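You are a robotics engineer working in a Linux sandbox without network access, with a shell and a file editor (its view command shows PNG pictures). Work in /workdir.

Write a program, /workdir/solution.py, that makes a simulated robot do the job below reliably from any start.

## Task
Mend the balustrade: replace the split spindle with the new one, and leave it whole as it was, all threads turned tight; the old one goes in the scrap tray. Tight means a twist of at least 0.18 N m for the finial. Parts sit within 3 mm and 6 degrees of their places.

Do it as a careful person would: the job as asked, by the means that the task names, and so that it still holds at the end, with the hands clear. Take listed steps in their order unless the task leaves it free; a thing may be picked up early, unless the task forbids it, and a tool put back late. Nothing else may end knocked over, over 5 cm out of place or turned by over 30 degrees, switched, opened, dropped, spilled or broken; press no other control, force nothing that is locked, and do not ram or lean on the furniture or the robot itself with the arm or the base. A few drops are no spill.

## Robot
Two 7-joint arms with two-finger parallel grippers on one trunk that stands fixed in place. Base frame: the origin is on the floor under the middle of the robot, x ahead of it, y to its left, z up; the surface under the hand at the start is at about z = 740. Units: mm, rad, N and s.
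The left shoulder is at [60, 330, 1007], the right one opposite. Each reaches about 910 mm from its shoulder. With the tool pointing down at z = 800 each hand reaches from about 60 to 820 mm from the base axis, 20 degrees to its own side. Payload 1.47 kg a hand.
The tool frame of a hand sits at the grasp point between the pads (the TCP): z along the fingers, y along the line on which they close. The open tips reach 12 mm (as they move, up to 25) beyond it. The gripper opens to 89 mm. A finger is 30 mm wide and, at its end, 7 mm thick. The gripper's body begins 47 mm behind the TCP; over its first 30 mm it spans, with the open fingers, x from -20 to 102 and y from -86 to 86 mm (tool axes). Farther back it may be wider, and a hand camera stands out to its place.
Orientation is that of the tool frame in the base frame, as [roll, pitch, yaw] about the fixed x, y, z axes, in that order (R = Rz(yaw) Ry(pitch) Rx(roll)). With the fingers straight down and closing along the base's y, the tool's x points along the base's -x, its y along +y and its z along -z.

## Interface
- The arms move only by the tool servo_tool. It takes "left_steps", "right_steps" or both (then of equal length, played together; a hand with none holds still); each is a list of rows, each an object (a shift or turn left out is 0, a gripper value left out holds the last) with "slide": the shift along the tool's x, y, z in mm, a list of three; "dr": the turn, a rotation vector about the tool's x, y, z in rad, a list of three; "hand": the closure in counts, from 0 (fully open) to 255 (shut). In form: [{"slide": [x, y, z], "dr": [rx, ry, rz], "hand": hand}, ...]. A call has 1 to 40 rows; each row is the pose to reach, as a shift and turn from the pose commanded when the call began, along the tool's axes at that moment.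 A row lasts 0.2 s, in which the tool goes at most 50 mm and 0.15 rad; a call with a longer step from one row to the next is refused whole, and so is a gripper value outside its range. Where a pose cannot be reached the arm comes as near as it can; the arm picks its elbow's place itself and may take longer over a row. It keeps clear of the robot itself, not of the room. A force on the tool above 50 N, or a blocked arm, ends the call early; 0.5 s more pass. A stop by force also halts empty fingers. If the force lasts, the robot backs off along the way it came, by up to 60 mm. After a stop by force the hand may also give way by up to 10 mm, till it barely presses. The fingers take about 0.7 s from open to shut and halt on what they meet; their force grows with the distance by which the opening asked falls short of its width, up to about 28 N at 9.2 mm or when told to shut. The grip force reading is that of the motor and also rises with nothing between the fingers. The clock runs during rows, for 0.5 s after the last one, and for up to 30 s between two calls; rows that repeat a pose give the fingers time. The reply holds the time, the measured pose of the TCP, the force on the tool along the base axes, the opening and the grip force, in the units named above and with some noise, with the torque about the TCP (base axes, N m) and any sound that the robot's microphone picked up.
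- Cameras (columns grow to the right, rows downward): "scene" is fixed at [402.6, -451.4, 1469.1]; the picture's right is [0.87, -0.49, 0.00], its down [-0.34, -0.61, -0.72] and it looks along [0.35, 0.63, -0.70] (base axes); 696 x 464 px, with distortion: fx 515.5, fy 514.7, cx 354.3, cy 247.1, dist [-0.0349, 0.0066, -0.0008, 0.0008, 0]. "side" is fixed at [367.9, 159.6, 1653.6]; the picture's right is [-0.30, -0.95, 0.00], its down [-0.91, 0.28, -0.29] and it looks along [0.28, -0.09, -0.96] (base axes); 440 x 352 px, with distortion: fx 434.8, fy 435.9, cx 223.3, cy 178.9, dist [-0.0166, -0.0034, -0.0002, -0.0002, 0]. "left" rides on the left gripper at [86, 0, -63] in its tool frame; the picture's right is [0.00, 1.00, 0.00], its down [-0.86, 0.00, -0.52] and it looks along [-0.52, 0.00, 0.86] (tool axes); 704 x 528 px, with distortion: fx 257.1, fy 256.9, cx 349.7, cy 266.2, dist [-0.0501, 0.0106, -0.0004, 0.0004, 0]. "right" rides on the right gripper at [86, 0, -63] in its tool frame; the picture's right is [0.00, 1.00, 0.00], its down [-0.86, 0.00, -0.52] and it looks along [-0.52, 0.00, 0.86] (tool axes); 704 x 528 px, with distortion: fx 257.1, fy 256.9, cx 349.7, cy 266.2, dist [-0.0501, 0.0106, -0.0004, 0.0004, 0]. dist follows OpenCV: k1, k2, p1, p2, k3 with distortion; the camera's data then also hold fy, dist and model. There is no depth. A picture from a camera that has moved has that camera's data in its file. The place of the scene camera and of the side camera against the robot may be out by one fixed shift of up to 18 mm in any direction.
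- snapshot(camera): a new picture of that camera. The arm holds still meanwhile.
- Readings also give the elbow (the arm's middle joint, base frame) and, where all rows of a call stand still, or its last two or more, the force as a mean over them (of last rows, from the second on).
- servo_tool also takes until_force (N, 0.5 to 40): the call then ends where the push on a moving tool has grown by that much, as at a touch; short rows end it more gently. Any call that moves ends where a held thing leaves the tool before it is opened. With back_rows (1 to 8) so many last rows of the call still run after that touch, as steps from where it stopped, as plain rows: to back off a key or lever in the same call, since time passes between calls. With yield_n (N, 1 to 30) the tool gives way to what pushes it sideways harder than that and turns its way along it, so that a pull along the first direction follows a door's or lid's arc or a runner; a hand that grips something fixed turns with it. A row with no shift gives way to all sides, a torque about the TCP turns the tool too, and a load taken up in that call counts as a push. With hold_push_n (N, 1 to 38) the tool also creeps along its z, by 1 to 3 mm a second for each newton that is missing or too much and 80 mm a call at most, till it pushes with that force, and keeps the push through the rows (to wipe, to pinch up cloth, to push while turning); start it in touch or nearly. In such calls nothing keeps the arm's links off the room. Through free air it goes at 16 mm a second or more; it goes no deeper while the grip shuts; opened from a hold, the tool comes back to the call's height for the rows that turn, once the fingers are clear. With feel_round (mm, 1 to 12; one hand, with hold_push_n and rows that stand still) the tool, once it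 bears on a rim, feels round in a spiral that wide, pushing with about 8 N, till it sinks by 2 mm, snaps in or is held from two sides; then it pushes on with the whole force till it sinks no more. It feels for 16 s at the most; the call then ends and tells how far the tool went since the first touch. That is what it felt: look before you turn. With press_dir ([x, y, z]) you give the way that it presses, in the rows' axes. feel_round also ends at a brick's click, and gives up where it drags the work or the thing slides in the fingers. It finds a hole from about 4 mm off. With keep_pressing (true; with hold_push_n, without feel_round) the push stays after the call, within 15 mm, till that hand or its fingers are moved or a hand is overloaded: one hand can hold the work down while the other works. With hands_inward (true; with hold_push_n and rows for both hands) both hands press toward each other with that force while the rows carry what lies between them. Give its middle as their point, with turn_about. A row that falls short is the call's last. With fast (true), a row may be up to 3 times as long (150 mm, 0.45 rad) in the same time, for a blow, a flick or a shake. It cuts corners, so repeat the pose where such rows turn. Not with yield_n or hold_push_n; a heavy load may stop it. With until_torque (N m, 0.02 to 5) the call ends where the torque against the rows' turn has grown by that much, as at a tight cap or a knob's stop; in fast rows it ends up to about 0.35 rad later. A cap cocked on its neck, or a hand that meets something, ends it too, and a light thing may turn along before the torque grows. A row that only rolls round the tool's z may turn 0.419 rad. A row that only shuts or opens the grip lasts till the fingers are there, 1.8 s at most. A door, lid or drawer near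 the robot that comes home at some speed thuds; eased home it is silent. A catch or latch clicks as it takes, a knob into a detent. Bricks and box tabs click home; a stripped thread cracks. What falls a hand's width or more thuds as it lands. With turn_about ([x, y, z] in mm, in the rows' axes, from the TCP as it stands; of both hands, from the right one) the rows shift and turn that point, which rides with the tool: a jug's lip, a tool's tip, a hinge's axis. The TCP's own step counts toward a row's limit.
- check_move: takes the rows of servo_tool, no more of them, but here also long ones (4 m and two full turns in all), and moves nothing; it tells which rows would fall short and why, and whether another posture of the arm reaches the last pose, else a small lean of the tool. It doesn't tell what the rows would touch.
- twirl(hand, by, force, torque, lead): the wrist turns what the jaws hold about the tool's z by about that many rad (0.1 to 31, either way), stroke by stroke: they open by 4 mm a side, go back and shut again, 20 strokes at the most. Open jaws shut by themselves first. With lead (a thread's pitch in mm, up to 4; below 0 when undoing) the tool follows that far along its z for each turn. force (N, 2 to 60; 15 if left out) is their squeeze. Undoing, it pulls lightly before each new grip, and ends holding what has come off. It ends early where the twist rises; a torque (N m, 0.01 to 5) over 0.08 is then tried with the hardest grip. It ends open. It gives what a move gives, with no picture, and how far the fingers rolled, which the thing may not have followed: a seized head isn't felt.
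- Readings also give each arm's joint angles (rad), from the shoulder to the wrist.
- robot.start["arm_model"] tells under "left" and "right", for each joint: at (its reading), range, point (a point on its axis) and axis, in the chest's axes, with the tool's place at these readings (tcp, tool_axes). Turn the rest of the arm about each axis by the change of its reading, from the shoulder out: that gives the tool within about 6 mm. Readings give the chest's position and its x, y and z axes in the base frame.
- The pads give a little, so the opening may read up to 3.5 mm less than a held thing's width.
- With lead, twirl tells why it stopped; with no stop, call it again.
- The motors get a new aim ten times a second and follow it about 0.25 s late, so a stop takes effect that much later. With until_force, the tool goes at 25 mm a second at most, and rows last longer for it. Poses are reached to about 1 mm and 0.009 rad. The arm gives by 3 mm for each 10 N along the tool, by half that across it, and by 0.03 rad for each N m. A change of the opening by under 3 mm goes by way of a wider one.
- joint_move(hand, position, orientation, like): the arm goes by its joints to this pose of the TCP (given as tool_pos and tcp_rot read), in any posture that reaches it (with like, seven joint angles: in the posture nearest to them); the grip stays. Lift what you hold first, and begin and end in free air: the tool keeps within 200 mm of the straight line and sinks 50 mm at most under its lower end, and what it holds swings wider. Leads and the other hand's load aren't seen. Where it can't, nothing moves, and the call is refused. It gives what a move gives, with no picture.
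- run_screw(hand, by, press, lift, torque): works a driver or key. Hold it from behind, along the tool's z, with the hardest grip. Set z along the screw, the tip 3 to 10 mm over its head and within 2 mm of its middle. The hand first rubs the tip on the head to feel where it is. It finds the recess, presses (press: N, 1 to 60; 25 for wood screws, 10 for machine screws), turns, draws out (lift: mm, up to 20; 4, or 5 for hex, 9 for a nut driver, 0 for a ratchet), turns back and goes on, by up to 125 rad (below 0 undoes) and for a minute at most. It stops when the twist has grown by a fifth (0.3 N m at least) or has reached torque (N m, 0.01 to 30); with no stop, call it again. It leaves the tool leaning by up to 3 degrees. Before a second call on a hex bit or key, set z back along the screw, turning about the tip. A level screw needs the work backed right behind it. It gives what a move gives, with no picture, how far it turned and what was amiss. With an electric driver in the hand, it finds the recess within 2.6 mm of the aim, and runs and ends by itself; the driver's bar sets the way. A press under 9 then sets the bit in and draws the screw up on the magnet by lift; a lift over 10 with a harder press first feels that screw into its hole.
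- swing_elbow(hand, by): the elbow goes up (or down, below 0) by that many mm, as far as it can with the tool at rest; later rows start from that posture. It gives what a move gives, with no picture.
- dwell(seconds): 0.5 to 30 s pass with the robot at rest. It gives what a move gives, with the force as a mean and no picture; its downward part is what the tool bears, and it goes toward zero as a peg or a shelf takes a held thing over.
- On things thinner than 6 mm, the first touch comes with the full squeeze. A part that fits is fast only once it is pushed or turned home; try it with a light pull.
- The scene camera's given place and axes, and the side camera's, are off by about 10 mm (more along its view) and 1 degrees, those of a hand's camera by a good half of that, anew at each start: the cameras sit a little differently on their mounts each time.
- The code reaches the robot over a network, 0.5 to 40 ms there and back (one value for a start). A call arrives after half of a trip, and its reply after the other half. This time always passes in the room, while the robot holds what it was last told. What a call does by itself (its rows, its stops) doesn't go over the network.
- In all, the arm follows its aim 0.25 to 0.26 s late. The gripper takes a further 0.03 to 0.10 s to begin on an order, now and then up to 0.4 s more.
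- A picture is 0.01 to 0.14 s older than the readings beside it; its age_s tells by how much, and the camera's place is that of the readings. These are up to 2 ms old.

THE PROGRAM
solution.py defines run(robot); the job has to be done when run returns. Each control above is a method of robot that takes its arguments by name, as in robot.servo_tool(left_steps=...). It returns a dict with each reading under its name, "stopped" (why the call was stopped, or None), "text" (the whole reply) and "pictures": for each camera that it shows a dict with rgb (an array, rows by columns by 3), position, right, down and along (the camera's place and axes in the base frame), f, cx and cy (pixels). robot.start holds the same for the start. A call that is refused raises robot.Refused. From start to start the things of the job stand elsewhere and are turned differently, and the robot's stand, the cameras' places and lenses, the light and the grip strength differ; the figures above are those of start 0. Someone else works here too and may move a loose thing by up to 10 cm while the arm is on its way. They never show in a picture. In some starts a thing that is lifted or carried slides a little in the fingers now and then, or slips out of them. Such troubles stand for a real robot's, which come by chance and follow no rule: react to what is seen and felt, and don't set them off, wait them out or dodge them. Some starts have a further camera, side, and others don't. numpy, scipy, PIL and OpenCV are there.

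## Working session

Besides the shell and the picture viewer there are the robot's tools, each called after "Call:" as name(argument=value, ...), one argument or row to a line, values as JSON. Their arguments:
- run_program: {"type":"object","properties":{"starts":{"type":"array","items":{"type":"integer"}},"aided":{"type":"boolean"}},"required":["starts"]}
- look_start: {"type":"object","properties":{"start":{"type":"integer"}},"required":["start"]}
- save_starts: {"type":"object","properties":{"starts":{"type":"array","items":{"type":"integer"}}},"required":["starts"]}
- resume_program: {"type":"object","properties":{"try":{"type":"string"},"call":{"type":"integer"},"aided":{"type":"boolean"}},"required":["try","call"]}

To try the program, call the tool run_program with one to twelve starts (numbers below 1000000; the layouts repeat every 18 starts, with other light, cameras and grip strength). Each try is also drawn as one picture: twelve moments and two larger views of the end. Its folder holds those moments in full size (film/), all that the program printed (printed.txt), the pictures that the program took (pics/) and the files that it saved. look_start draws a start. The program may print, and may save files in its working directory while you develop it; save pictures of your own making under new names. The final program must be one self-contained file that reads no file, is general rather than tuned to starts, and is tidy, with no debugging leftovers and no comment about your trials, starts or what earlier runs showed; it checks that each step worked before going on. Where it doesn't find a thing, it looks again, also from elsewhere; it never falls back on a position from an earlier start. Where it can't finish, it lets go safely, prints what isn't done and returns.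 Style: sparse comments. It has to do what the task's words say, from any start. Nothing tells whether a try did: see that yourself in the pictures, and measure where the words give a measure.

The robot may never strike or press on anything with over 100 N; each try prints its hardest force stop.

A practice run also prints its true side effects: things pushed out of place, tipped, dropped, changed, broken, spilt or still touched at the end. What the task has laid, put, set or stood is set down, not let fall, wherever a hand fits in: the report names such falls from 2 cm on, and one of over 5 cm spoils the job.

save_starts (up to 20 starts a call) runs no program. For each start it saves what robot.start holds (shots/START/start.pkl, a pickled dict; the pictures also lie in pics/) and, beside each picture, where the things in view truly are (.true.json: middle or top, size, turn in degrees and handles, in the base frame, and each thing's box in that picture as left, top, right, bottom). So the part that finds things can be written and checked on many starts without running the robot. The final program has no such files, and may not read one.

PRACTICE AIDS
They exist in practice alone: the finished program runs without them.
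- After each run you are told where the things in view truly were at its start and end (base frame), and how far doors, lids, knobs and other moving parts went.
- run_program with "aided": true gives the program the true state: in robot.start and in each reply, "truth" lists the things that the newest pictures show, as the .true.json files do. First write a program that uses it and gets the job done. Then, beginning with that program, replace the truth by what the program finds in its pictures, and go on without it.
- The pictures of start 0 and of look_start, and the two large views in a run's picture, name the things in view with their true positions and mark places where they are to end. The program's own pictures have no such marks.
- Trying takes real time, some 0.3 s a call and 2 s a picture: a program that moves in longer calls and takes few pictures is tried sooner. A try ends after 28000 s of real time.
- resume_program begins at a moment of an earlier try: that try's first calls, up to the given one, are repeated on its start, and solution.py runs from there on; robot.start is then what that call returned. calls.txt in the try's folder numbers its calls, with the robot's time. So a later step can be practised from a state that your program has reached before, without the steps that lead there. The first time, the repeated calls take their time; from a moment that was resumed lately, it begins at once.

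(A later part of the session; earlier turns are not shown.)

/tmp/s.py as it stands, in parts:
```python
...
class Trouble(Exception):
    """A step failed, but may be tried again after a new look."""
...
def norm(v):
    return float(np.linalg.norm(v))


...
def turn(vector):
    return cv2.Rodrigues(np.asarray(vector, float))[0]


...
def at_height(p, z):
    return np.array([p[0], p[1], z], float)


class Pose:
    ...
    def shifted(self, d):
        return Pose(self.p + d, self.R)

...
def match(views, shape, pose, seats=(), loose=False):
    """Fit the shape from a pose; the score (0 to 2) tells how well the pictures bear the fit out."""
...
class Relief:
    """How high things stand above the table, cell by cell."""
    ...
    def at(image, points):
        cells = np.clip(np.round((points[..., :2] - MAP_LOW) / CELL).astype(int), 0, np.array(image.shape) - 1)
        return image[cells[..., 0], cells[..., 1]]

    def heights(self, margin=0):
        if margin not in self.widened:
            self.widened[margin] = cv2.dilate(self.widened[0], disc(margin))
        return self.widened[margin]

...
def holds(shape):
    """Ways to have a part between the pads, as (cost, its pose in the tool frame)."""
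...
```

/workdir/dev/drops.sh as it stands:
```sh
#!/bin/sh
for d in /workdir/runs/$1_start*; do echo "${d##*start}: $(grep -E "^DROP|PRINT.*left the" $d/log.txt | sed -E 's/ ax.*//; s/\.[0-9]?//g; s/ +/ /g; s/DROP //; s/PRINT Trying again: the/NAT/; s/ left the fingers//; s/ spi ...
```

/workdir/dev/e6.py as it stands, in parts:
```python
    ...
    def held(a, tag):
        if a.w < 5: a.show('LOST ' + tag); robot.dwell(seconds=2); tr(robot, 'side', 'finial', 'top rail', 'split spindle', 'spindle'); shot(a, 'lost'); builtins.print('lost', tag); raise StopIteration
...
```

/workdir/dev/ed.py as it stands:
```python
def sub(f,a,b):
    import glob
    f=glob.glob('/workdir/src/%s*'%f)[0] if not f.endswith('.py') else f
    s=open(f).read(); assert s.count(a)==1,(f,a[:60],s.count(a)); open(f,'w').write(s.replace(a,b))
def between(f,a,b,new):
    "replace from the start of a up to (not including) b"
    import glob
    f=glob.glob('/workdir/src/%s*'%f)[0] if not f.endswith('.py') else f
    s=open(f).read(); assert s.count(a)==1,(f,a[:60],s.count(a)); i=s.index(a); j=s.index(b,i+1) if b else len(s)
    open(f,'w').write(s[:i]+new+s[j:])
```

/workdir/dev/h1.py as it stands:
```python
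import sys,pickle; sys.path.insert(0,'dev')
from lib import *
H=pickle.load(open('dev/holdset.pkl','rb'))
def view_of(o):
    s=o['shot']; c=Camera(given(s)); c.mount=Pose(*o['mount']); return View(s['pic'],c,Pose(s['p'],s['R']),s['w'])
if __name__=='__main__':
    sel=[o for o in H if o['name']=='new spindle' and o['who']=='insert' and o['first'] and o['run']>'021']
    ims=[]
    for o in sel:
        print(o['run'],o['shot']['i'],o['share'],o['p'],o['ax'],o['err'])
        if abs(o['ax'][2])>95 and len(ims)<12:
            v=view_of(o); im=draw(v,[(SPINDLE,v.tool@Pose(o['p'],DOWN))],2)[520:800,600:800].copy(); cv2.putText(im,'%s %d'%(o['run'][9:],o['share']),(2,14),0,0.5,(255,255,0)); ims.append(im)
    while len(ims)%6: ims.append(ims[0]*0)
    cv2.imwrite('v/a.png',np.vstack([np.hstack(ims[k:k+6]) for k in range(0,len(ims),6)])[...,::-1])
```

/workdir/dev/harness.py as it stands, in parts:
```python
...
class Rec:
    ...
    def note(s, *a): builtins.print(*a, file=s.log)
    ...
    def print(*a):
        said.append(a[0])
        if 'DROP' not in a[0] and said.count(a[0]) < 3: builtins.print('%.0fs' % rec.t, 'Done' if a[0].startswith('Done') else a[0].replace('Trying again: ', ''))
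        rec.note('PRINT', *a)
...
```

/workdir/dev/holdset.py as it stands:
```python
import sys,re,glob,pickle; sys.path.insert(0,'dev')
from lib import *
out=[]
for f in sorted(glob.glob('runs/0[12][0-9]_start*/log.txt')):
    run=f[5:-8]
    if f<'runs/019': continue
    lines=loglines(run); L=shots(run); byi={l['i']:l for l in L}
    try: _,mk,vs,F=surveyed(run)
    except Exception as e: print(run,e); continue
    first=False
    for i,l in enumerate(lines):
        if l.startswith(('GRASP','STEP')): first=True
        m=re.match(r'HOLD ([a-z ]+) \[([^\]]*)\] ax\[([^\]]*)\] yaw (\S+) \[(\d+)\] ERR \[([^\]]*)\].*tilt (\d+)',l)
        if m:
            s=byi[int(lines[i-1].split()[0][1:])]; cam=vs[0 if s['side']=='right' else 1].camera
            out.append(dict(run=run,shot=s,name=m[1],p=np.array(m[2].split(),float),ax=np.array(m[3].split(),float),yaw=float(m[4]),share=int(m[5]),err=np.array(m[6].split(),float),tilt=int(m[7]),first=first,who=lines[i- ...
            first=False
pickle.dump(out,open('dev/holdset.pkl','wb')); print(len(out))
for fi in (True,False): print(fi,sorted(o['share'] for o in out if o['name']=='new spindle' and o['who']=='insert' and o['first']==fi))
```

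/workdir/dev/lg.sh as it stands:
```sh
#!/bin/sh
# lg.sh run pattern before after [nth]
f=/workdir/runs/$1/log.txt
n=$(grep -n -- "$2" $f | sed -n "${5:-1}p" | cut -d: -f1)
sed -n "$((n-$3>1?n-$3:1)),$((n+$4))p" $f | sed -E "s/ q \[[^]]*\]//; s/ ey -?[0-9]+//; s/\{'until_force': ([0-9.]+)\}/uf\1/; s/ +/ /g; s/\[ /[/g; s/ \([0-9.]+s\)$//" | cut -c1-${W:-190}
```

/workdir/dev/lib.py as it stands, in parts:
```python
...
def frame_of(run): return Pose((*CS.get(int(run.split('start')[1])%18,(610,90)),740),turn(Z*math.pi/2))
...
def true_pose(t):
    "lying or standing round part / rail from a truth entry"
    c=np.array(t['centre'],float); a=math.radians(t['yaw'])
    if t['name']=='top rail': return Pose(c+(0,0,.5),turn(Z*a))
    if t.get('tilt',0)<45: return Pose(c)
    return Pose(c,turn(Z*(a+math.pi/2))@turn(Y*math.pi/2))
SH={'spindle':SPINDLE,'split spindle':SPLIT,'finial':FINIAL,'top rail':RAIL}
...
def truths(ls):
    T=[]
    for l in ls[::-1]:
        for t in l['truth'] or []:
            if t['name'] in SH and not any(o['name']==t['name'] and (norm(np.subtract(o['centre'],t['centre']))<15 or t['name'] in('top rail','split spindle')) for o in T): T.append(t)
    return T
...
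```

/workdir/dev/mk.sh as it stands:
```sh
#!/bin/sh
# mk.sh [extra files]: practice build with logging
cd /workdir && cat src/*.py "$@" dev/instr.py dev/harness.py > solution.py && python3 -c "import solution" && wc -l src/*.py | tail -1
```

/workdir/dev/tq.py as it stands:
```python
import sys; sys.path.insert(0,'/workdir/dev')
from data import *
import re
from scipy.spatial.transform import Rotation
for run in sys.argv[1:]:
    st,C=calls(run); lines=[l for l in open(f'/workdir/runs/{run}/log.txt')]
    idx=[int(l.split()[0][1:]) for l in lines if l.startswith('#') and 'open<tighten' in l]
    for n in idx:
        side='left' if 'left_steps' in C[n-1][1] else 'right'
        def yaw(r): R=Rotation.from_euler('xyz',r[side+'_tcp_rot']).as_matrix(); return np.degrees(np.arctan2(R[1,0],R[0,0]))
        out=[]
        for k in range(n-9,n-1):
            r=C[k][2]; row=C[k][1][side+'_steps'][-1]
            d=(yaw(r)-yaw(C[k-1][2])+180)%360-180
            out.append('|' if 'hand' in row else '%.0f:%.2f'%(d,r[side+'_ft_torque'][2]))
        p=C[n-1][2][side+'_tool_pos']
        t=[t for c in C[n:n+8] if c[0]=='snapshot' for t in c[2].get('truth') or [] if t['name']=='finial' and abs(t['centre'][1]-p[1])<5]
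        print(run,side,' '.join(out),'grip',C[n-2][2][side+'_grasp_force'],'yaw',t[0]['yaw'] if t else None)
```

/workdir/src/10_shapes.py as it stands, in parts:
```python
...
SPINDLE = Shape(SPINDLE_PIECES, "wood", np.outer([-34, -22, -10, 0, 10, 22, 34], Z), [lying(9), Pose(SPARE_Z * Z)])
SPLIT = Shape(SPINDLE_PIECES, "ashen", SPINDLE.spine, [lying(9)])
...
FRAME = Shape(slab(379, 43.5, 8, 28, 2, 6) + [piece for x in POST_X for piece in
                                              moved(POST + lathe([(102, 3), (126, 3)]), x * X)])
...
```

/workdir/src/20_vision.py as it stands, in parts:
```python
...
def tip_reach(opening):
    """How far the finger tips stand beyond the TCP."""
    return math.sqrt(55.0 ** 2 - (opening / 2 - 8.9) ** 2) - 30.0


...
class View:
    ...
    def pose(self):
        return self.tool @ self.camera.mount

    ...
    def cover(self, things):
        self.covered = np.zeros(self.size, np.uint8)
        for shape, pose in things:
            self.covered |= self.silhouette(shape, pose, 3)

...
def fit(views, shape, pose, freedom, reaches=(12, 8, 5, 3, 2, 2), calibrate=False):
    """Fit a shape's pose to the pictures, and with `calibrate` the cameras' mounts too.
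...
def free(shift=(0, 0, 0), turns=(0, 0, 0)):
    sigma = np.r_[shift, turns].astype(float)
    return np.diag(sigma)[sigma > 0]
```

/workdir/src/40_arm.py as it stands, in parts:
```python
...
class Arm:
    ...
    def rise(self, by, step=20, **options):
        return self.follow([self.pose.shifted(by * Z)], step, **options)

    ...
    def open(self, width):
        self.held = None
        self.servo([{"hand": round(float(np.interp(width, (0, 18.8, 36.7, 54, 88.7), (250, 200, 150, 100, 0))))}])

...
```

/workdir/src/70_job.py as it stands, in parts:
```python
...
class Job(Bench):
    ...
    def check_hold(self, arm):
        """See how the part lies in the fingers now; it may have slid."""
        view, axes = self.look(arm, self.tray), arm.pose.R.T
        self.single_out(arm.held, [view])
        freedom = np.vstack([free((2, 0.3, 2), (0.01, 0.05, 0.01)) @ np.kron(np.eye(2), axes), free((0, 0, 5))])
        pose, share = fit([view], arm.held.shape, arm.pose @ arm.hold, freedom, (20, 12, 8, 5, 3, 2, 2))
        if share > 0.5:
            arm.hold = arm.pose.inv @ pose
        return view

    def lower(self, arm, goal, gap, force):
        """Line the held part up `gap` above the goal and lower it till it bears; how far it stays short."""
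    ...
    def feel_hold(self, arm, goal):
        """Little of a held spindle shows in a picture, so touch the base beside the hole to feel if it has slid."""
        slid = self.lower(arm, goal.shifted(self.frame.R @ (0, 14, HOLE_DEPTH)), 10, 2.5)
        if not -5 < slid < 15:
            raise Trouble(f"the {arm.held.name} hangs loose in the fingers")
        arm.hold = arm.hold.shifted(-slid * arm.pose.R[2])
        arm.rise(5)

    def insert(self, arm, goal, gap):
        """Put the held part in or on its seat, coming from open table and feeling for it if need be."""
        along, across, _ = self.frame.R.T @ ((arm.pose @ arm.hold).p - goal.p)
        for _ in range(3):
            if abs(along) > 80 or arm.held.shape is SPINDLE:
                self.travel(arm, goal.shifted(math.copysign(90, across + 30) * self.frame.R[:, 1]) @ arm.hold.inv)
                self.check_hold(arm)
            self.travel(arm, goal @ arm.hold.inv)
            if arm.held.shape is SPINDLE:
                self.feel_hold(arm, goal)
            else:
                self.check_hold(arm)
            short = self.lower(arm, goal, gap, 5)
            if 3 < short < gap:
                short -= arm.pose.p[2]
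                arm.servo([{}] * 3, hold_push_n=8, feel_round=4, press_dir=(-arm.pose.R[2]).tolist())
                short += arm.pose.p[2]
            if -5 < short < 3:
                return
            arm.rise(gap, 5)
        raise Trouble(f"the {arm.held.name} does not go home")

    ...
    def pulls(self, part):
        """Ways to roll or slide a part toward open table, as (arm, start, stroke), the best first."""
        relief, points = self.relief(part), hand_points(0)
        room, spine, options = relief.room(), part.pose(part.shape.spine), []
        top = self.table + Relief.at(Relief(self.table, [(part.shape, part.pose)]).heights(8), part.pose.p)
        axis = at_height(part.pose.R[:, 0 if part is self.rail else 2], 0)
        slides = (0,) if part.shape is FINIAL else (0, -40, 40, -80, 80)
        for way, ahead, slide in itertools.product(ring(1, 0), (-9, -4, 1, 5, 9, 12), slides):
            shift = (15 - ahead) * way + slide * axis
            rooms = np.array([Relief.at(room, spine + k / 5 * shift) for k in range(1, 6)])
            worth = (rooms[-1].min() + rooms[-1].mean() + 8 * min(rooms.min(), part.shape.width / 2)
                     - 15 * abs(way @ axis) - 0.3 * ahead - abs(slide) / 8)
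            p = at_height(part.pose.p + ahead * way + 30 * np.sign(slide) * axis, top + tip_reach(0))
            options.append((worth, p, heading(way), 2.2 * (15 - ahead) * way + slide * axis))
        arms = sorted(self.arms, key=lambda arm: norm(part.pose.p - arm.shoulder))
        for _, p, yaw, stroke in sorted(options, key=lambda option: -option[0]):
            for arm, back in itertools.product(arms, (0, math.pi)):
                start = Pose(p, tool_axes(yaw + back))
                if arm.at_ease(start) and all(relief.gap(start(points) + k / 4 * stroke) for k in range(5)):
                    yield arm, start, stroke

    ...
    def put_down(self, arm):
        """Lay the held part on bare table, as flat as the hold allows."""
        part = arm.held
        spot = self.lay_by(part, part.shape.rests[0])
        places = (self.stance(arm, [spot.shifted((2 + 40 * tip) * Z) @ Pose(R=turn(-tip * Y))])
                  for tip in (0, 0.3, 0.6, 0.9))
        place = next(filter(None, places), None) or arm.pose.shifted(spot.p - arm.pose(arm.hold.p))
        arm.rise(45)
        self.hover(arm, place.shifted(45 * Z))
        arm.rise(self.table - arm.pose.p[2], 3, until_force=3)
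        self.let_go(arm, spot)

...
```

```bash
cd /workdir; cat > /tmp/e.py <<'EOF'
import sys; sys.path.insert(0, 'dev')
from ed import *
sub('70', "        top = self.table + Relief.at(Relief(self.table, [(part.shape, part.pose)]).heights(8), part.pose.p)\n",
          "        tops = self.table + Relief(self.table, [(part.shape, part.pose)]).heights(8)\n")
sub('70', """            p = at_height(part.pose.p + ahead * way + 30 * np.sign(slide) * axis, top + tip_reach(0))
""", """            p = part.pose.p + 30 * np.sign(slide) * axis
            p = at_height(p + ahead * way, Relief.at(tops, p) + tip_reach(0))
""")
sub('70', """(2 + 40 * tip) * Z) @ Pose(R=turn(-tip * Y))])
                  for tip in (0, 0.3, 0.6, 0.9))""", """(2 + 40 * abs(tip)) * Z) @ Pose(R=turn(-tip * Y))])
                  for tip in (0, 0.3, 0.6, 0.9, -0.9))""")
EOF
python3 /tmp/e.py; cat > dev/m4.py <<'EOF'

def meddle(rec, wrap_):
    rng = np.random.default_rng(int(abs(rec.start['left_tool_pos'][0] * 1000 + rec.start['right_tool_pos'][1] * 10)))
    real, count = Job.grip, {}
    def grip(arm, part, hold):
        count[id(part)] = n = count.get(id(part), 0) + 1
        if n < 3 and (n == 1 or part.name == 'rail' or rng.random() < 0.4):
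            s = rng.uniform(*SLIDE[part.name]) if part.upright else rng.uniform(0, 2.5)
            rec.note('DROP slide', part.name, '%.0f' % s); arm.rise(s, 5)
        real(arm, part, hold)
    Job.grip = staticmethod(grip)
SLIDE = {'finial': (4, 11), 'rail': (2, 6), 'new spindle': (5, 25), 'spindle': (3, 10), 'split spindle': (4, 16)}
EOF
sh dev/mk.sh dev/m4.py
```

```text
 1643 total
```

Call:
run_program(
  starts=[114,118,119,120,121,122,123,127,129,24],
  aided=true,
)

```text
start 114: the program ran to its end; ended at 1022 s after 597 calls; force stops 0; side effects: none; picture: runs/024_start114/film.png
truly, at the start (base frame, mm): spindle middle [610.0, 200.0, 805.0], turned -90.0 degrees; spindle middle [610.0, 145.0, 805.0], turned -90.0 degrees; spindle middle [610.0, 90.0, 805.0], turned -90.0 degrees; spindle middle [570.0, -172.0, 793.0], turned -90.0 degrees; spindle middle [610.0, -20.0, 805.0], turned -90.0 degrees; top rail middle [610.0, 90.0, 848.0], turned -90.0 degrees; finial middle [610.0, 255.0, 875.0], turned -90.0 degrees; finial middle [610.0, -75.0, 875.0], turned -90.0 degrees; split spindle middle [610.0, 35.0, 805.0], turned -90.0 degrees; scrap tray top [726.0, -173.0, 744.0], turned -74.0 degrees
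truly, at the end (base frame, mm): spindle middle [610.0, 200.0, 805.0], turned -90.0 degrees; spindle middle [610.0, 145.0, 805.0], turned -90.0 degrees; spindle middle [610.0, 90.0, 805.0], turned -90.0 degrees; spindle middle [610.0, 35.0, 805.0], turned -168.0 degrees; spindle middle [610.0, -20.0, 805.0], turned -90.0 degrees; top rail middle [611.0, 89.0, 848.0], turned -90.0 degrees; finial middle [610.0, 255.0, 875.0], turned -96.0 degrees; finial middle [610.0, -75.0, 875.0], turned -90.0 degrees; split spindle middle [735.0, -169.0, 753.0], turned 106.0 degrees; scrap tray top [726.0, -173.0, 744.0], turned -74.0 degrees; copper cup pull middle [630.0, -290.0, 752.0], turned 0.0 degrees; copper cup pull middle [630.0, -365.0, 752.0], turned 0.0 degrees; scrap tray middle [726.0, -173.0, 751.0], turned -74.0 degrees
1022s Done

start 118: the program ran to its end; ended at 759 s after 460 calls; force stops 0; side effects: none; picture: runs/024_start118/film.png
truly, at the start (base frame, mm): spindle middle [660.0, 250.0, 805.0], turned -90.0 degrees; spindle middle [660.0, 195.0, 805.0], turned -90.0 degrees; spindle middle [660.0, 140.0, 805.0], turned -90.0 degrees; spindle middle [620.0, -122.0, 793.0], turned -90.0 degrees; spindle middle [660.0, 30.0, 805.0], turned -90.0 degrees; top rail middle [660.0, 140.0, 848.0], turned -90.0 degrees; finial middle [660.0, 305.0, 875.0], turned -90.0 degrees; finial middle [660.0, -25.0, 875.0], turned -90.0 degrees; split spindle middle [660.0, 85.0, 805.0], turned -90.0 degrees; scrap tray top [749.0, -119.0, 744.0], turned -86.0 degrees
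truly, at the end (base frame, mm): spindle middle [660.0, 250.0, 805.0], turned -90.0 degrees; spindle middle [660.0, 195.0, 805.0], turned -90.0 degrees; spindle middle [660.0, 140.0, 805.0], turned -90.0 degrees; spindle middle [660.0, 86.0, 805.0], turned -90.0 degrees; spindle middle [660.0, 30.0, 805.0], turned -90.0 degrees; top rail middle [660.0, 140.0, 848.0], turned -90.0 degrees; finial middle [660.0, 305.0, 875.0], turned -102.0 degrees; finial middle [660.0, -25.0, 875.0], turned -91.0 degrees; split spindle middle [761.0, -111.0, 753.0], turned 123.0 degrees; scrap tray top [749.0, -119.0, 744.0], turned -86.0 degrees; copper cup pull middle [680.0, -240.0, 752.0], turned 0.0 degrees; copper cup pull middle [680.0, -315.0, 752.0], turned 0.0 degrees
759s Done

start 119: the program ran to its end; ended at 867 s after 535 calls; force stops 0; side effects: none; picture: runs/024_start119/film.png
truly, at the start (base frame, mm): spindle middle [610.0, 200.0, 805.0], turned -90.0 degrees; spindle middle [610.0, 145.0, 805.0], turned -90.0 degrees; spindle middle [610.0, 90.0, 805.0], turned -90.0 degrees; spindle middle [570.0, -172.0, 793.0], turned -90.0 degrees; spindle middle [610.0, -20.0, 805.0], turned -90.0 degrees; top rail middle [610.0, 90.0, 848.0], turned -90.0 degrees; finial middle [610.0, 255.0, 875.0], turned -90.0 degrees; finial middle [610.0, -75.0, 875.0], turned -90.0 degrees; split spindle middle [610.0, 35.0, 805.0], turned -90.0 degrees; scrap tray top [479.0, 50.0, 744.0], turned -135.0 degrees; copper cup pull middle [630.0, -365.0, 752.0], turned 0.0 degrees; scrap tray middle [479.0, 50.0, 751.0], turned -135.0 degrees
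truly, at the end (base frame, mm): spindle middle [610.0, 200.0, 805.0], turned -90.0 degrees; spindle middle [610.0, 145.0, 805.0], turned -90.0 degrees; spindle middle [610.0, 90.0, 805.0], turned -90.0 degrees; spindle middle [609.0, 36.0, 805.0], turned -89.0 degrees; spindle middle [610.0, -20.0, 805.0], turned -90.0 degrees; top rail middle [609.0, 91.0, 848.0], turned -90.0 degrees; finial middle [610.0, 255.0, 875.0], turned -76.0 degrees; finial middle [610.0, -75.0, 875.0], turned -93.0 degrees; split spindle middle [478.0, 56.0, 753.0], turned -162.0 degrees; scrap tray top [479.0, 50.0, 744.0], turned -135.0 degrees; scrap tray middle [479.0, 50.0, 751.0], turned -135.0 degrees; copper cup pull middle [630.0, -290.0, 752.0], turned 0.0 degrees; copper cup pull middle [630.0, -365.0, 752.0], turned 0.0 degrees
522s the finial left the fingers.
686s the fingers missed the finial.
867s Done

start 120: the program ran to its end; ended at 741 s after 458 calls; force stops 0; side effects: none; picture: runs/024_start120/film.png
truly, at the start (base frame, mm): spindle middle [610.0, 200.0, 805.0], turned -90.0 degrees; spindle middle [610.0, 145.0, 805.0], turned -90.0 degrees; spindle middle [610.0, 90.0, 805.0], turned -90.0 degrees; spindle middle [570.0, -172.0, 793.0], turned -90.0 degrees; spindle middle [610.0, -20.0, 805.0], turned -90.0 degrees; top rail middle [610.0, 90.0, 848.0], turned -90.0 degrees; finial middle [610.0, 255.0, 875.0], turned -90.0 degrees; finial middle [610.0, -75.0, 875.0], turned -90.0 degrees; split spindle middle [610.0, 35.0, 805.0], turned -90.0 degrees; scrap tray top [763.0, -86.0, 744.0], turned -91.0 degrees; copper cup pull middle [630.0, -365.0, 752.0], turned 0.0 degrees
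truly, at the end (base frame, mm): spindle middle [610.0, 200.0, 805.0], turned -90.0 degrees; spindle middle [610.0, 145.0, 805.0], turned -90.0 degrees; spindle middle [610.0, 90.0, 805.0], turned -90.0 degrees; spindle middle [610.0, 35.0, 805.0], turned -90.0 degrees; spindle middle [610.0, -20.0, 805.0], turned -90.0 degrees; top rail middle [610.0, 89.0, 848.0], turned -90.0 degrees; finial middle [610.0, 255.0, 875.0], turned -99.0 degrees; finial middle [610.0, -75.0, 875.0], turned -88.0 degrees; split spindle middle [767.0, -88.0, 753.0], turned 122.0 degrees; scrap tray top [763.0, -86.0, 744.0], turned -91.0 degrees; copper cup pull middle [630.0, -290.0, 752.0], turned 0.0 degrees; copper cup pull middle [630.0, -365.0, 752.0], turned 0.0 degrees
741s Done

start 121: the program ran to its end; ended at 910 s after 556 calls; force stops 0; side effects: none; picture: runs/024_start121/film.png
truly, at the start (base frame, mm): spindle middle [610.0, 200.0, 805.0], turned -90.0 degrees; spindle middle [610.0, 145.0, 805.0], turned -90.0 degrees; spindle middle [610.0, 90.0, 805.0], turned -90.0 degrees; spindle middle [570.0, -172.0, 793.0], turned -90.0 degrees; spindle middle [610.0, -20.0, 805.0], turned -90.0 degrees; top rail middle [610.0, 90.0, 848.0], turned -90.0 degrees; finial middle [610.0, 255.0, 875.0], turned -90.0 degrees; finial middle [610.0, -75.0, 875.0], turned -90.0 degrees; split spindle middle [610.0, 35.0, 805.0], turned -90.0 degrees; scrap tray top [758.0, -107.0, 744.0], turned -100.0 degrees; copper cup pull middle [630.0, -290.0, 752.0], turned 0.0 degrees; copper cup pull middle [630.0, -365.0, 752.0], turned 0.0 degrees; scrap tray middle [758.0, -107.0, 751.0], turned -100.0 degrees
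truly, at the end (base frame, mm): spindle middle [610.0, 200.0, 805.0], turned -90.0 degrees; spindle middle [610.0, 145.0, 805.0], turned -90.0 degrees; spindle middle [610.0, 90.0, 805.0], turned -90.0 degrees; spindle middle [610.0, 36.0, 805.0], turned -79.0 degrees; spindle middle [610.0, -20.0, 805.0], turned -90.0 degrees; top rail middle [610.0, 90.0, 848.0], turned -90.0 degrees; finial middle [610.0, 255.0, 875.0], turned -98.0 degrees; finial middle [610.0, -75.0, 875.0], turned -88.0 degrees; split spindle middle [767.0, -104.0, 753.0], turned 109.0 degrees; scrap tray top [758.0, -107.0, 744.0], turned -100.0 degrees; copper cup pull middle [630.0, -290.0, 752.0], turned 0.0 degrees; copper cup pull middle [630.0, -365.0, 752.0], turned 0.0 degrees
390s the new spindle hangs loose in the fingers.
910s Done

start 122: the program ran to its end; ended at 769 s after 477 calls; force stops 0; side effects: none; picture: runs/024_start122/film.png
truly, at the start (base frame, mm): spindle middle [610.0, 200.0, 805.0], turned -90.0 degrees; spindle middle [610.0, 145.0, 805.0], turned -90.0 degrees; spindle middle [610.0, 90.0, 805.0], turned -90.0 degrees; spindle middle [570.0, -172.0, 793.0], turned -90.0 degrees; spindle middle [610.0, -20.0, 805.0], turned -90.0 degrees; top rail middle [610.0, 90.0, 848.0], turned -90.0 degrees; finial middle [610.0, 255.0, 875.0], turned -90.0 degrees; finial middle [610.0, -75.0, 875.0], turned -90.0 degrees; split spindle middle [610.0, 35.0, 805.0], turned -90.0 degrees; scrap tray top [407.0, 58.0, 744.0], turned 14.0 degrees; scrap tray middle [407.0, 58.0, 751.0], turned 14.0 degrees; copper cup pull middle [630.0, -290.0, 752.0], turned 0.0 degrees; copper cup pull middle [630.0, -365.0, 752.0], turned 0.0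 degrees
truly, at the end (base frame, mm): spindle middle [610.0, 200.0, 805.0], turned -90.0 degrees; spindle middle [610.0, 145.0, 805.0], turned -90.0 degrees; spindle middle [610.0, 90.0, 805.0], turned -90.0 degrees; spindle middle [610.0, 35.0, 805.0], turned -90.0 degrees; spindle middle [610.0, -20.0, 805.0], turned -90.0 degrees; top rail middle [610.0, 90.0, 848.0], turned -90.0 degrees; finial middle [610.0, 255.0, 875.0], turned -97.0 degrees; finial middle [610.0, -75.0, 875.0], turned -89.0 degrees; split spindle middle [404.0, 68.0, 753.0], turned -151.0 degrees; scrap tray top [407.0, 58.0, 744.0], turned 14.0 degrees; scrap tray middle [407.0, 58.0, 751.0], turned 14.0 degrees; copper cup pull middle [630.0, -290.0, 752.0], turned 0.0 degrees; copper cup pull middle [630.0, -365.0, 752.0], turned 0.0 degrees; leaflet middle [793.0, 226.0, 873.0], turned -104.0 degrees
769s Done

start 123: the program ran to its end; ended at 960 s after 586 calls; force stops 0; side effects: none; picture: runs/024_start123/film.png
truly, at the start (base frame, mm): spindle middle [610.0, 200.0, 805.0], turned -90.0 degrees; spindle middle [610.0, 145.0, 805.0], turned -90.0 degrees; spindle middle [610.0, 90.0, 805.0], turned -90.0 degrees; spindle middle [570.0, -172.0, 793.0], turned -90.0 degrees; spindle middle [610.0, -20.0, 805.0], turned -90.0 degrees; top rail middle [610.0, 90.0, 848.0], turned -90.0 degrees; finial middle [610.0, 255.0, 875.0], turned -90.0 degrees; finial middle [610.0, -75.0, 875.0], turned -90.0 degrees; split spindle middle [610.0, 35.0, 805.0], turned -90.0 degrees; scrap tray top [686.0, -148.0, 744.0], turned -59.0 degrees
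truly, at the end (base frame, mm): spindle middle [610.0, 200.0, 805.0], turned -90.0 degrees; spindle middle [610.0, 145.0, 805.0], turned -90.0 degrees; spindle middle [610.0, 90.0, 805.0], turned -90.0 degrees; spindle middle [610.0, 35.0, 805.0], turned 166.0 degrees; spindle middle [610.0, -20.0, 805.0], turned -90.0 degrees; top rail middle [610.0, 90.0, 848.0], turned -90.0 degrees; finial middle [610.0, 255.0, 875.0], turned -94.0 degrees; finial middle [610.0, -75.0, 875.0], turned -85.0 degrees; split spindle middle [697.0, -139.0, 753.0], turned 136.0 degrees; scrap tray top [686.0, -148.0, 744.0], turned -59.0 degrees; copper cup pull middle [630.0, -290.0, 752.0], turned 0.0 degrees; copper cup pull middle [630.0, -365.0, 752.0], turned 0.0 degrees; scrap tray middle [686.0, -148.0, 751.0], turned -59.0 degrees
403s the new spindle hangs loose in the fingers.
960s Done

start 127: the program ran to its end; ended at 832 s after 493 calls; force stops 0; side effects: none; picture: runs/024_start127/film.png
truly, at the start (base frame, mm): spindle middle [660.0, 200.0, 805.0], turned -90.0 degrees; spindle middle [660.0, 145.0, 805.0], turned -90.0 degrees; spindle middle [660.0, 90.0, 805.0], turned -90.0 degrees; spindle middle [620.0, -172.0, 793.0], turned -90.0 degrees; spindle middle [660.0, -20.0, 805.0], turned -90.0 degrees; top rail middle [660.0, 90.0, 848.0], turned -90.0 degrees; finial middle [660.0, 255.0, 875.0], turned -90.0 degrees; finial middle [660.0, -75.0, 875.0], turned -90.0 degrees; split spindle middle [660.0, 35.0, 805.0], turned -90.0 degrees; scrap tray top [828.0, -165.0, 744.0], turned -153.0 degrees
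truly, at the end (base frame, mm): spindle middle [660.0, 200.0, 805.0], turned -90.0 degrees; spindle middle [660.0, 145.0, 805.0], turned -90.0 degrees; spindle middle [660.0, 90.0, 805.0], turned -90.0 degrees; spindle middle [660.0, 35.0, 805.0], turned 57.0 degrees; spindle middle [660.0, -20.0, 805.0], turned -90.0 degrees; top rail middle [660.0, 90.0, 848.0], turned -90.0 degrees; finial middle [660.0, 255.0, 875.0], turned -97.0 degrees; finial middle [660.0, -75.0, 875.0], turned -86.0 degrees; split spindle middle [833.0, -169.0, 753.0], turned 57.0 degrees; scrap tray top [828.0, -165.0, 744.0], turned -153.0 degrees; copper cup pull middle [680.0, -290.0, 752.0], turned 0.0 degrees; copper cup pull middle [680.0, -365.0, 752.0], turned 0.0 degrees
368s the new spindle hangs loose in the fingers.
832s Done

start 129: the program ran to its end; ended at 749 s after 452 calls; force stops 0; side effects: none; picture: runs/024_start129/film.png
truly, at the start (base frame, mm): spindle middle [660.0, 300.0, 805.0], turned -90.0 degrees; spindle middle [660.0, 245.0, 805.0], turned -90.0 degrees; spindle middle [660.0, 190.0, 805.0], turned -90.0 degrees; spindle middle [620.0, -72.0, 793.0], turned -90.0 degrees; spindle middle [660.0, 80.0, 805.0], turned -90.0 degrees; top rail middle [660.0, 190.0, 848.0], turned -90.0 degrees; finial middle [660.0, 355.0, 875.0], turned -90.0 degrees; finial middle [660.0, 25.0, 875.0], turned -90.0 degrees; split spindle middle [660.0, 135.0, 805.0], turned -90.0 degrees; scrap tray top [790.0, -69.0, 744.0], turned -30.0 degrees; copper cup pull middle [680.0, -190.0, 752.0], turned 0.0 degrees; copper cup pull middle [680.0, -265.0, 752.0], turned 0.0 degrees
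truly, at the end (base frame, mm): spindle middle [660.0, 300.0, 805.0], turned -90.0 degrees; spindle middle [660.0, 245.0, 805.0], turned -90.0 degrees; spindle middle [660.0, 190.0, 805.0], turned -90.0 degrees; spindle middle [660.0, 136.0, 805.0], turned -90.0 degrees; spindle middle [660.0, 80.0, 805.0], turned -90.0 degrees; top rail middle [660.0, 190.0, 848.0], turned -90.0 degrees; finial middle [660.0, 355.0, 875.0], turned -96.0 degrees; finial middle [660.0, 25.0, 875.0], turned -109.0 degrees; split spindle middle [796.0, -56.0, 753.0], turned 121.0 degrees; scrap tray top [790.0, -69.0, 744.0], turned -30.0 degrees; copper cup pull middle [680.0, -265.0, 752.0], turned 0.0 degrees; copper cup pull middle [680.0, -190.0, 752.0], turned 0.0 degrees
288s the rail left the fingers.
749s Done

start 24: the program ran to its end; ended at 840 s after 527 calls; force stops 0; side effects: none; picture: runs/024_start24/film.png
truly, at the start (base frame, mm): spindle middle [610.0, 200.0, 805.0], turned -90.0 degrees; spindle middle [610.0, 145.0, 805.0], turned -90.0 degrees; spindle middle [610.0, 90.0, 805.0], turned -90.0 degrees; spindle middle [570.0, -172.0, 793.0], turned -90.0 degrees; spindle middle [610.0, -20.0, 805.0], turned -90.0 degrees; top rail middle [610.0, 90.0, 848.0], turned -90.0 degrees; finial middle [610.0, 255.0, 875.0], turned -90.0 degrees; finial middle [610.0, -75.0, 875.0], turned -90.0 degrees; split spindle middle [610.0, 35.0, 805.0], turned -90.0 degrees; scrap tray top [726.0, -173.0, 744.0], turned -74.0 degrees; copper cup pull middle [630.0, -290.0, 752.0], turned 0.0 degrees; scrap tray middle [726.0, -173.0, 751.0], turned -74.0 degrees; copper cup pull middle [630.0, -365.0, 752.0], turned 0.0 degrees
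truly, at the end (base frame, mm): spindle middle [610.0, 200.0, 805.0], turned -90.0 degrees; spindle middle [610.0, 145.0, 805.0], turned -90.0 degrees; spindle middle [610.0, 90.0, 805.0], turned -90.0 degrees; spindle middle [610.0, 35.0, 805.0], turned -90.0 degrees; spindle middle [610.0, -20.0, 805.0], turned -90.0 degrees; top rail middle [610.0, 89.0, 848.0], turned -90.0 degrees; finial middle [610.0, 255.0, 875.0], turned -94.0 degrees; finial middle [610.0, -75.0, 875.0], turned -83.0 degrees; split spindle middle [733.0, -170.0, 753.0], turned 105.0 degrees; scrap tray top [726.0, -173.0, 744.0], turned -74.0 degrees; copper cup pull middle [630.0, -290.0, 752.0], turned 0.0 degrees; copper cup pull middle [630.0, -365.0, 752.0], turned 0.0 degrees; scrap tray middle [726.0, -173.0, 751.0], turned -74.0 degrees
840s Done
```

```bash
cd /workdir; cat src/*.py > dev/keep/run024_clean.py; sh dev/drops.sh 024 | sed 's/slide //g' | cut -c1-170; for s in 114 118 119 120 121 122 123 127 129 24; do echo "$s: $(sed -n '/STEP replace new/,/STEP replace rail/p' runs/024_start$s/log.txt | grep -E '^(SHORT|DROP|PRINT|STEP (park|shift|drag|replace))' | sed -E 's/ \([0-9.]+s\)//; s/ spindle//; s/STEP //; s/PRINT Trying again: the //; s/SHORT //; s/DROP slide //' | tr '\n' ';' | cut -c1-230)"; done; python3 - <<'EOF'
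import glob,re,numpy as np
for f in sorted(glob.glob('runs/024_start*/log.txt')):
    out=[]
    for l in open(f):
        m=re.match(r'HOLD ([a-z]+).*\[(\d+)\] ERR \[([^\]]*)\]',l)
        if m:
            e=np.linalg.norm(np.array(m[3].split(),float))
            if e>2.5: out.append('%s %s %.0f'%(m[1],m[2],e))
    print(f[14:-8],out)
EOF
```

```text
114: rail 3;split 12;new 23;rail 5;finial 7;finial 8; ey 365 0
118: rail 4;split 14;new 9;rail 4;finial 6;finial 6; ey 356 0
119: rail 6;split 8;new 10;rail 5;finial 9;NAT finial;finial 7; ey 366 0
120: rail 6;split 5;new 10;rail 6;finial 7;finial 8; ey 375 0
121: rail 2;split 14;new 23;new 5;rail 2;finial 8;finial 10; ey 368 0
122: rail 6;split 12;new 6;rail 5;finial 4;finial 5; ey 364 0
123: rail 6;split 14;new 21;rail 6;finial 4;finial 10; ey 371 0
127: rail 4;split 10;new 18;new 2;rail 2;finial 11;finial 6; ey 359 0
129: rail 6;NAT rail;split 11;new 6;rail 6;finial 6;finial 4; ey 371 0
24: rail 4;split 11;new 5;rail 4;finial 7;finial 6; ey 372 0
114: replace new;new 23;13.7;13.4;replace new;park new;shift new;drag new;replace new;park new;shift new;drag new;replace new;park new;shift new;drag new;replace new;park new;shift new;0.4;replace new;-0.7;0.4;replace rail;
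118: replace new;new 9;4.6;0.3;replace rail;
119: replace new;new 10;4.7;0.0;replace rail;
120: replace new;new 10;2.0;0.0;replace rail;
121: replace new;new 23;21.3;new hangs loose in the fingers.;replace new;new 5;1.0;0.2;replace rail;
122: replace new;new 6;0.4;0.0;replace rail;
123: replace new;new 21;21.4;new hangs loose in the fingers.;replace new;park new;shift new;0.6;replace new;-0.3;5.4;replace rail;
127: replace new;new 18;19.5;new hangs loose in the fingers.;replace new;new 2;-1.4;0.2;replace rail;
129: replace new;new 6;1.2;-0.1;replace rail;
24: replace new;new 5;1.7;0.1;replace rail;
114 ['split 11 13', 'new 22 23']
118 ['split 8 15', 'new 55 4']
119 ['split 48 7', 'new 63 6']
120 ['split 48 6']
121 ['split 8 14', 'new 24 23', 'finial 74 3']
122 ['split 33 13']
123 ['split 5 17', 'new 16 21']
127 ['split 74 10', 'new 21 20']
129 ['split 6 13']
24 ['split 18 11']
```

```bash
cd /workdir; sh dev/lg.sh 024_start114 "SHORT 13.7" 6 12 | cut -c1-175; sed -i "s/if f<'runs\/019': continue/if f<'runs\/021': continue/" dev/holdset.py; python3 dev/holdset.py >/dev/null; cat > dev/h3.py <<'EOF'
import sys,pickle,time; sys.path.insert(0,'dev')
from h1 import *
for o in H:
    if 'spindle' not in o['name'] or (o['share']>50 and norm(o['err'])<4) or (o['who']=='insert' and not o['first']): continue
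    v=view_of(o); true=v.tool(o['p'])-o['err']; shape=SPLIT if 'split' in o['name'] else SPINDLE
    hold=min((h for _,h in holds(shape)),key=lambda h:norm(h.R[:,2]*100-o['ax'])+0.1*norm(h.p-o['p']))
    v.cover([(FRAME,frame_of(o['run']))]+[(SH[t['name']],true_pose(t)) for t in truths([o['shot']]) if norm(t['centre']-true)>5])
    freedom = np.vstack([free((2, 0.3, 2), (0.01, 0.05, 0.01)) @ np.kron(np.eye(2), v.tool.R.T), free((0, 0, 5))])
    g=v.tool@hold; s=''
    for guess in (g,g.shifted(-12*Z),g@Pose(12*Z*np.sign(hold.R[2,2]))):
        pose,share=fit([v],shape,guess,freedom,(20,12,8,5,3,2,2)); s+=' | %.2f err %4.1f'%(share,norm(pose.p-true))
    print(o['run'][1:],o['name'][:5],'off %2.0f'%norm(g.p-true),s)
EOF
python3 dev/h3.py
```

```text
#218 370s r follow<travel<insert<replace [521.4 36.5 831.2] f [1.2 -1.2 3.1] tz 0.0 w 17.8 
#219 snapshot r look<look<check_hold<insert 
HOLD new spindle [0. 0. 22.] ax[0 0 -100] yaw 180 [22] ERR [0.5 3.3 23.2] true yaw -89.0 tilt 6
#220 371s r follow<travel<insert<replace [609.5 33.3 857.6] f [-0.1 0.4 0.4] tz -0.02 w 17.8 
#221 372s r follow<settle<lower<feel_hold [595.1 35.1 857.4] f [-0.3 -0.2 -0.6] tz -0.02 w 17.8 
#222 373s r follow<lower<feel_hold<insert uf2.5 [596.7 35.5 850.1] f [0. -0.4 0.2] tz -0.04 w 17.8 stopped in row 3 (right hand): the force on the tool changed by as much as w
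SHORT 13.7
#223 374s r follow<rise<feel_hold<insert [596.5 35.4 855.1] f [0.2 0.3 -0.1] tz 0.04 w 17.8 
#224 375s r follow<settle<lower<insert [610.4 34.4 855.6] f [0.6 -1.1 1.7] tz 0.06 w 17.8 
#225 375s r follow<lower<insert<replace uf5 [609.7 35.3 855.4] f [0.3 -0.5 2. ] tz 0.04 w 17.8 
#226 377s r follow<rise<lower<insert uf5 [609.7 36.7 854.5] f [0.1 -0.4 1.2] tz 0.03 w 17.6 stopped in row 6 (right hand): the force on the tool changed by as much as was aske
SHORT 13.4
#227 382s r insert<replace<attempt {'hold_push_n': 8, 'feel_round': 4} [610.1 35.9 843.5] f [0.3 0.2 1.9] tz -0.03 w 17.6 the right tool went since the first touch: [-0.3, -1.
#228 383s r open<let_go<replace<attempt [610.1 35.8 843.4] f [-0.2 0. -0.9] tz -0.01 w 28.3 
#229 385s r follow<rise<let_go<replace [610.1 34.8 908. ] f [-0.5 -0.1 -0.1] tz 0.01 w 28.3 
STEP find new spindle
#230 snapshot r look<look<find<let_go 
TRACK new spindle gone [609.8 35.1 805.4] ax[0 0 100] yaw 90 [0] ERR [-3.2 -12.9 29.4] true yaw 112.0 tilt 93
SEARCH new spindle 0.00 None [42, 42]
21_start72 split off  2  | 0.45 err  2.8 | 0.42 err  2.8 | 0.13 err  9.1
21_start72 new s off  2  | 0.29 err  2.8 | 0.25 err 13.6 | 0.27 err 13.9
21_start76 split off  1  | 0.45 err  0.6 | 0.43 err  0.4 | 0.10 err  9.9
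21_start81 new s off  2  | 0.24 err  1.2 | 0.09 err 12.7 | 0.14 err 12.0
21_start81 new s off  1  | 0.39 err  1.5 | 0.20 err 15.0 | 0.19 err 15.3
21_start84 split off  1  | 0.41 err  1.3 | 0.40 err  1.7 | 0.07 err 10.1
21_start84 new s off  1  | 0.44 err  1.3 | 0.26 err 14.9 | 0.25 err 14.9
21_start87 new s off  3  | 0.44 err  0.6 | 0.27 err 15.3 | 0.27 err 15.3
23_start100 split off  0  | 0.42 err  0.7 | 0.39 err  3.4 | 0.13 err 10.0
23_start102 new s off 24  | 0.20 err 21.7 | 0.13 err 15.9 | 0.13 err 15.8
23_start116 split off  1  | 0.40 err  1.1 | 0.07 err 15.7 | 0.42 err 11.8
23_start117 split off  0  | 0.45 err  0.3 | 0.00 err 11.7 | 0.46 err 12.7
24_start114 split off 13  | 0.09 err 14.7 | 0.12 err 18.5 | 0.66 err  0.3
24_start114 new s off 23  | 0.21 err 19.2 | 0.17 err 11.8 | 0.20 err 11.5
24_start118 split off 15  | 0.08 err 15.4 | 0.09 err 18.2 | 0.62 err  0.5
24_start118 new s off 14  | 0.08 err 16.5 | 0.00 err 11.0 | 0.00 err 10.2
24_start119 split off  7  | 0.47 err  6.7 | 0.19 err  8.8 | 0.49 err  5.1
24_start119 new s off 12  | 0.57 err  5.0 | 0.51 err  1.1 | 0.50 err  1.1
24_start120 split off  6  | 0.46 err  3.8 | 0.28 err  6.7 | 0.18 err  4.6
24_start121 split off 14  | 0.09 err 15.3 | 0.09 err 18.5 | 0.62 err  0.9
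24_start121 new s off 23  | 0.24 err 22.5 | 0.28 err  7.8 | 0.24 err  7.7
24_start122 split off 13  | 0.34 err 12.6 | 0.00 err 17.9 | 0.42 err  2.4
24_start123 split off 17  | 0.05 err 16.5 | 0.07 err 19.0 | 0.56 err  1.0
24_start123 new s off 21  | 0.16 err 20.9 | 0.12 err  7.1 | 0.14 err  7.0
24_start127 split off 15  | 0.28 err 13.8 | 0.18 err 18.4 | 0.26 err  6.5
24_start127 new s off 20  | 0.21 err 19.1 | 0.58 err  2.2 | 0.58 err  2.2
24_start129 split off 13  | 0.04 err 13.4 | 0.11 err 18.8 | 0.56 err  1.0
24_start24 split off 11  | 0.16 err 10.2 | 0.11 err 16.6 | 0.61 err  0.6
```

```bash
cd /workdir; cat > /tmp/e.py <<'EOF'
import sys; sys.path.insert(0, 'dev')
from ed import *
between('70', '        pose, share = fit([view], arm.held.shape, arm.pose @ arm.hold, freedom', '        return view\n\n    def lower', '''        for slid, least in ((0, 0.5), (math.copysign(12, arm.hold.R[2, 2]), 0.54)):
            guess = arm.pose @ arm.hold @ Pose(slid * Z)
            pose, share = fit([view], arm.held.shape, guess, freedom, (20, 12, 8, 5, 3, 2, 2))
            if share > least:
                arm.hold = arm.pose.inv @ pose
                break
''')
sub('70', '''        if not -5 < slid < 15:
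            raise Trouble(f"the {arm.held.name} hangs loose in the fingers")
''', '''        if slid < -5:
            raise Trouble(f"the {arm.held.name} has turned in the fingers")
''')
sub('70', '''        along, across, _ = self.frame.R.T @ ((arm.pose @ arm.hold).p - goal.p)
''', '''        gripped = arm.hold.p
        along, across, _ = self.frame.R.T @ (arm.pose(gripped) - goal.p)
''')
sub('70', '''            short = self.lower(arm, goal, gap, 5)
''', '''            if norm(arm.hold.p - gripped) > 13:
                raise Trouble(f"the {arm.held.name} hangs loose in the fingers")
            short = self.lower(arm, goal, gap, 5)
''')
EOF
python3 /tmp/e.py; sed -n '/def check_hold/,/def let_go/p' src/70_job.py; sh dev/lg.sh 024_start119 "missed the" 6 5 | cut -c1-150; python3 dev/tq.py 023_start100 023_start117 024_start119 024_start129 024_start118 | cut -c1-200
```

```text
    def check_hold(self, arm):
        """See how the part lies in the fingers now; it may have slid."""
        view, axes = self.look(arm, self.tray), arm.pose.R.T
        self.single_out(arm.held, [view])
        freedom = np.vstack([free((2, 0.3, 2), (0.01, 0.05, 0.01)) @ np.kron(np.eye(2), axes), free((0, 0, 5))])
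        for slid, least in ((0, 0.5), (math.copysign(12, arm.hold.R[2, 2]), 0.54)):
            guess = arm.pose @ arm.hold @ Pose(slid * Z)
            pose, share = fit([view], arm.held.shape, guess, freedom, (20, 12, 8, 5, 3, 2, 2))
            if share > least:
                arm.hold = arm.pose.inv @ pose
                break
        return view

    def lower(self, arm, goal, gap, force):
        """Line the held part up `gap` above the goal and lower it till it bears; how far it stays short."""
        place = goal @ arm.hold.inv
        arm.settle(Pose(at_height(place.p, max(arm.pose.p[2], place.p[2] + gap)), place.R), 2.0)
        if arm.follow([place.shifted(gap * Z)], 5, until_force=force):
            arm.settle(place.shifted(gap * Z))
            arm.rise(-gap - 8, 1.5, until_force=force)
        return arm.pose.p[2] - place.p[2]

    def feel_hold(self, arm, goal):
        """Little of a held spindle shows in a picture, so touch the base beside the hole to feel if it has slid."""
        slid = self.lower(arm, goal.shifted(self.frame.R @ (0, 14, HOLE_DEPTH)), 10, 2.5)
        if slid < -5:
            raise Trouble(f"the {arm.held.name} has turned in the fingers")
        arm.hold = arm.hold.shifted(-slid * arm.pose.R[2])
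        arm.rise(5)

    def insert(self, arm, goal, gap):
        """Put the held part in or on its seat, coming from open table and feeling for it if need be."""
        gripped = arm.hold.p
        along, across, _ = self.frame.R.T @ (arm.pose(gripped) - goal.p)
        for _ in range(3):
            if abs(along) > 80 or arm.held.shape is SPINDLE:
                self.travel(arm, goal.shifted(math.copysign(90, across + 30) * self.frame.R[:, 1]) @ arm.hold.inv)
                self.check_hold(arm)
            self.travel(arm, goal @ arm.hold.inv)
            if arm.held.shape is SPINDLE:
                self.feel_hold(arm, goal)
            else:
                self.check_hold(arm)
            if norm(arm.hold.p - gripped) > 13:
                raise Trouble(f"the {arm.held.name} hangs loose in the fingers")
            short = self.lower(arm, goal, gap, 5)
            if 3 < short < gap:
                short -= arm.pose.p[2]
                arm.servo([{}] * 3, hold_push_n=8, feel_round=4, press_dir=(-arm.pose.R[2]).tolist())
                short += arm.pose.p[2]
            if -5 < short < 3:
                return
            arm.rise(gap, 5)
        raise Trouble(f"the {arm.held.name} does not go home")

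    def let_go(self, arm, pose):
#415 682s r follow<fetch<replace<attempt uf5 [448.8 -111.1 773.5] f [0.4 0.2 -0.4] tz 0.0 w 67.8 
#416 683s r follow<settle<fetch<replace [450.1 -110.9 772.7] f [1. 0. -0.3] tz 0.0 w 67.8 
#417 684s r follow<settle<fetch<replace [450.1 -111. 771.4] f [0. 0.7 -0.4] tz 0.01 w 67.8 
DROP slide finial 7
#418 685s r follow<rise<grip<fetch [449.7 -111.1 778.6] f [0.5 -0.2 -0.4] tz -0.02 w 67.8 
#419 686s r shut<grip<grip<fetch [450. -110.9 778.6] f [-0.2 0.7 -0.6] tz -0.03 w 0.1 
PRINT Trying again: the fingers missed the finial.
#420 687s r open<recover [450. -110.9 778.6] f [-0.6 0.1 -0.1] tz 0.02 w 12.8 
#421 688s r follow<travel<recover [450. -110.4 787.5] f [0.6 0.2 0.3] tz 0.01 w 12.8 
#422 snapshot r look<look<recover 
STEP find finial
#423 snapshot r look<look<find<round_up 
023_start100 left | -3:0.14 -3:0.25 -3:0.21 -3:0.18 -4:0.23 -3:0.31 -3:0.36 grip 27.7 yaw -100.0
023_start100 right -139:0.01 | -3:0.25 -3:0.23 -3:0.18 -3:0.23 -3:0.31 -4:0.38 grip 27.6 yaw -90.0
023_start117 left -3:0.28 | -140:0.03 | -3:0.13 -3:0.23 -4:0.31 -3:0.32 grip 27.5 yaw -95.0
023_start117 right -3:0.25 -4:0.28 -3:0.26 -3:0.22 -3:0.20 -3:0.26 -3:0.32 -3:0.39 grip 28.1 yaw -104.0
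024_start119 left | -131:0.02 -0:0.02 | -30:-0.19 -3:0.16 -4:0.29 -3:0.38 grip 27.9 yaw -76.0
024_start119 right -3:0.20 | -139:-0.01 -1:0.00 | -3:0.25 -3:0.29 -4:0.29 grip 28.3 yaw -93.0
024_start129 left -23:-0.17 -3:0.20 -3:0.18 -4:0.28 -3:0.22 -4:0.17 -3:0.27 -3:0.32 grip 27.9 yaw -96.0
024_start129 left | -134:0.00 -0:0.03 0:-0.01 | -3:0.24 -3:0.31 -3:0.36 grip 28.1 yaw -109.0
024_start118 left | -4:-0.17 -3:0.25 -3:0.27 -4:0.23 -3:0.16 -3:0.27 -3:0.31 grip 27.7 yaw -102.0
024_start118 right | -3:0.29 -4:0.24 -3:0.19 -3:0.25 -3:0.24 -3:0.33 -3:0.30 grip 27.7 yaw -91.0
```

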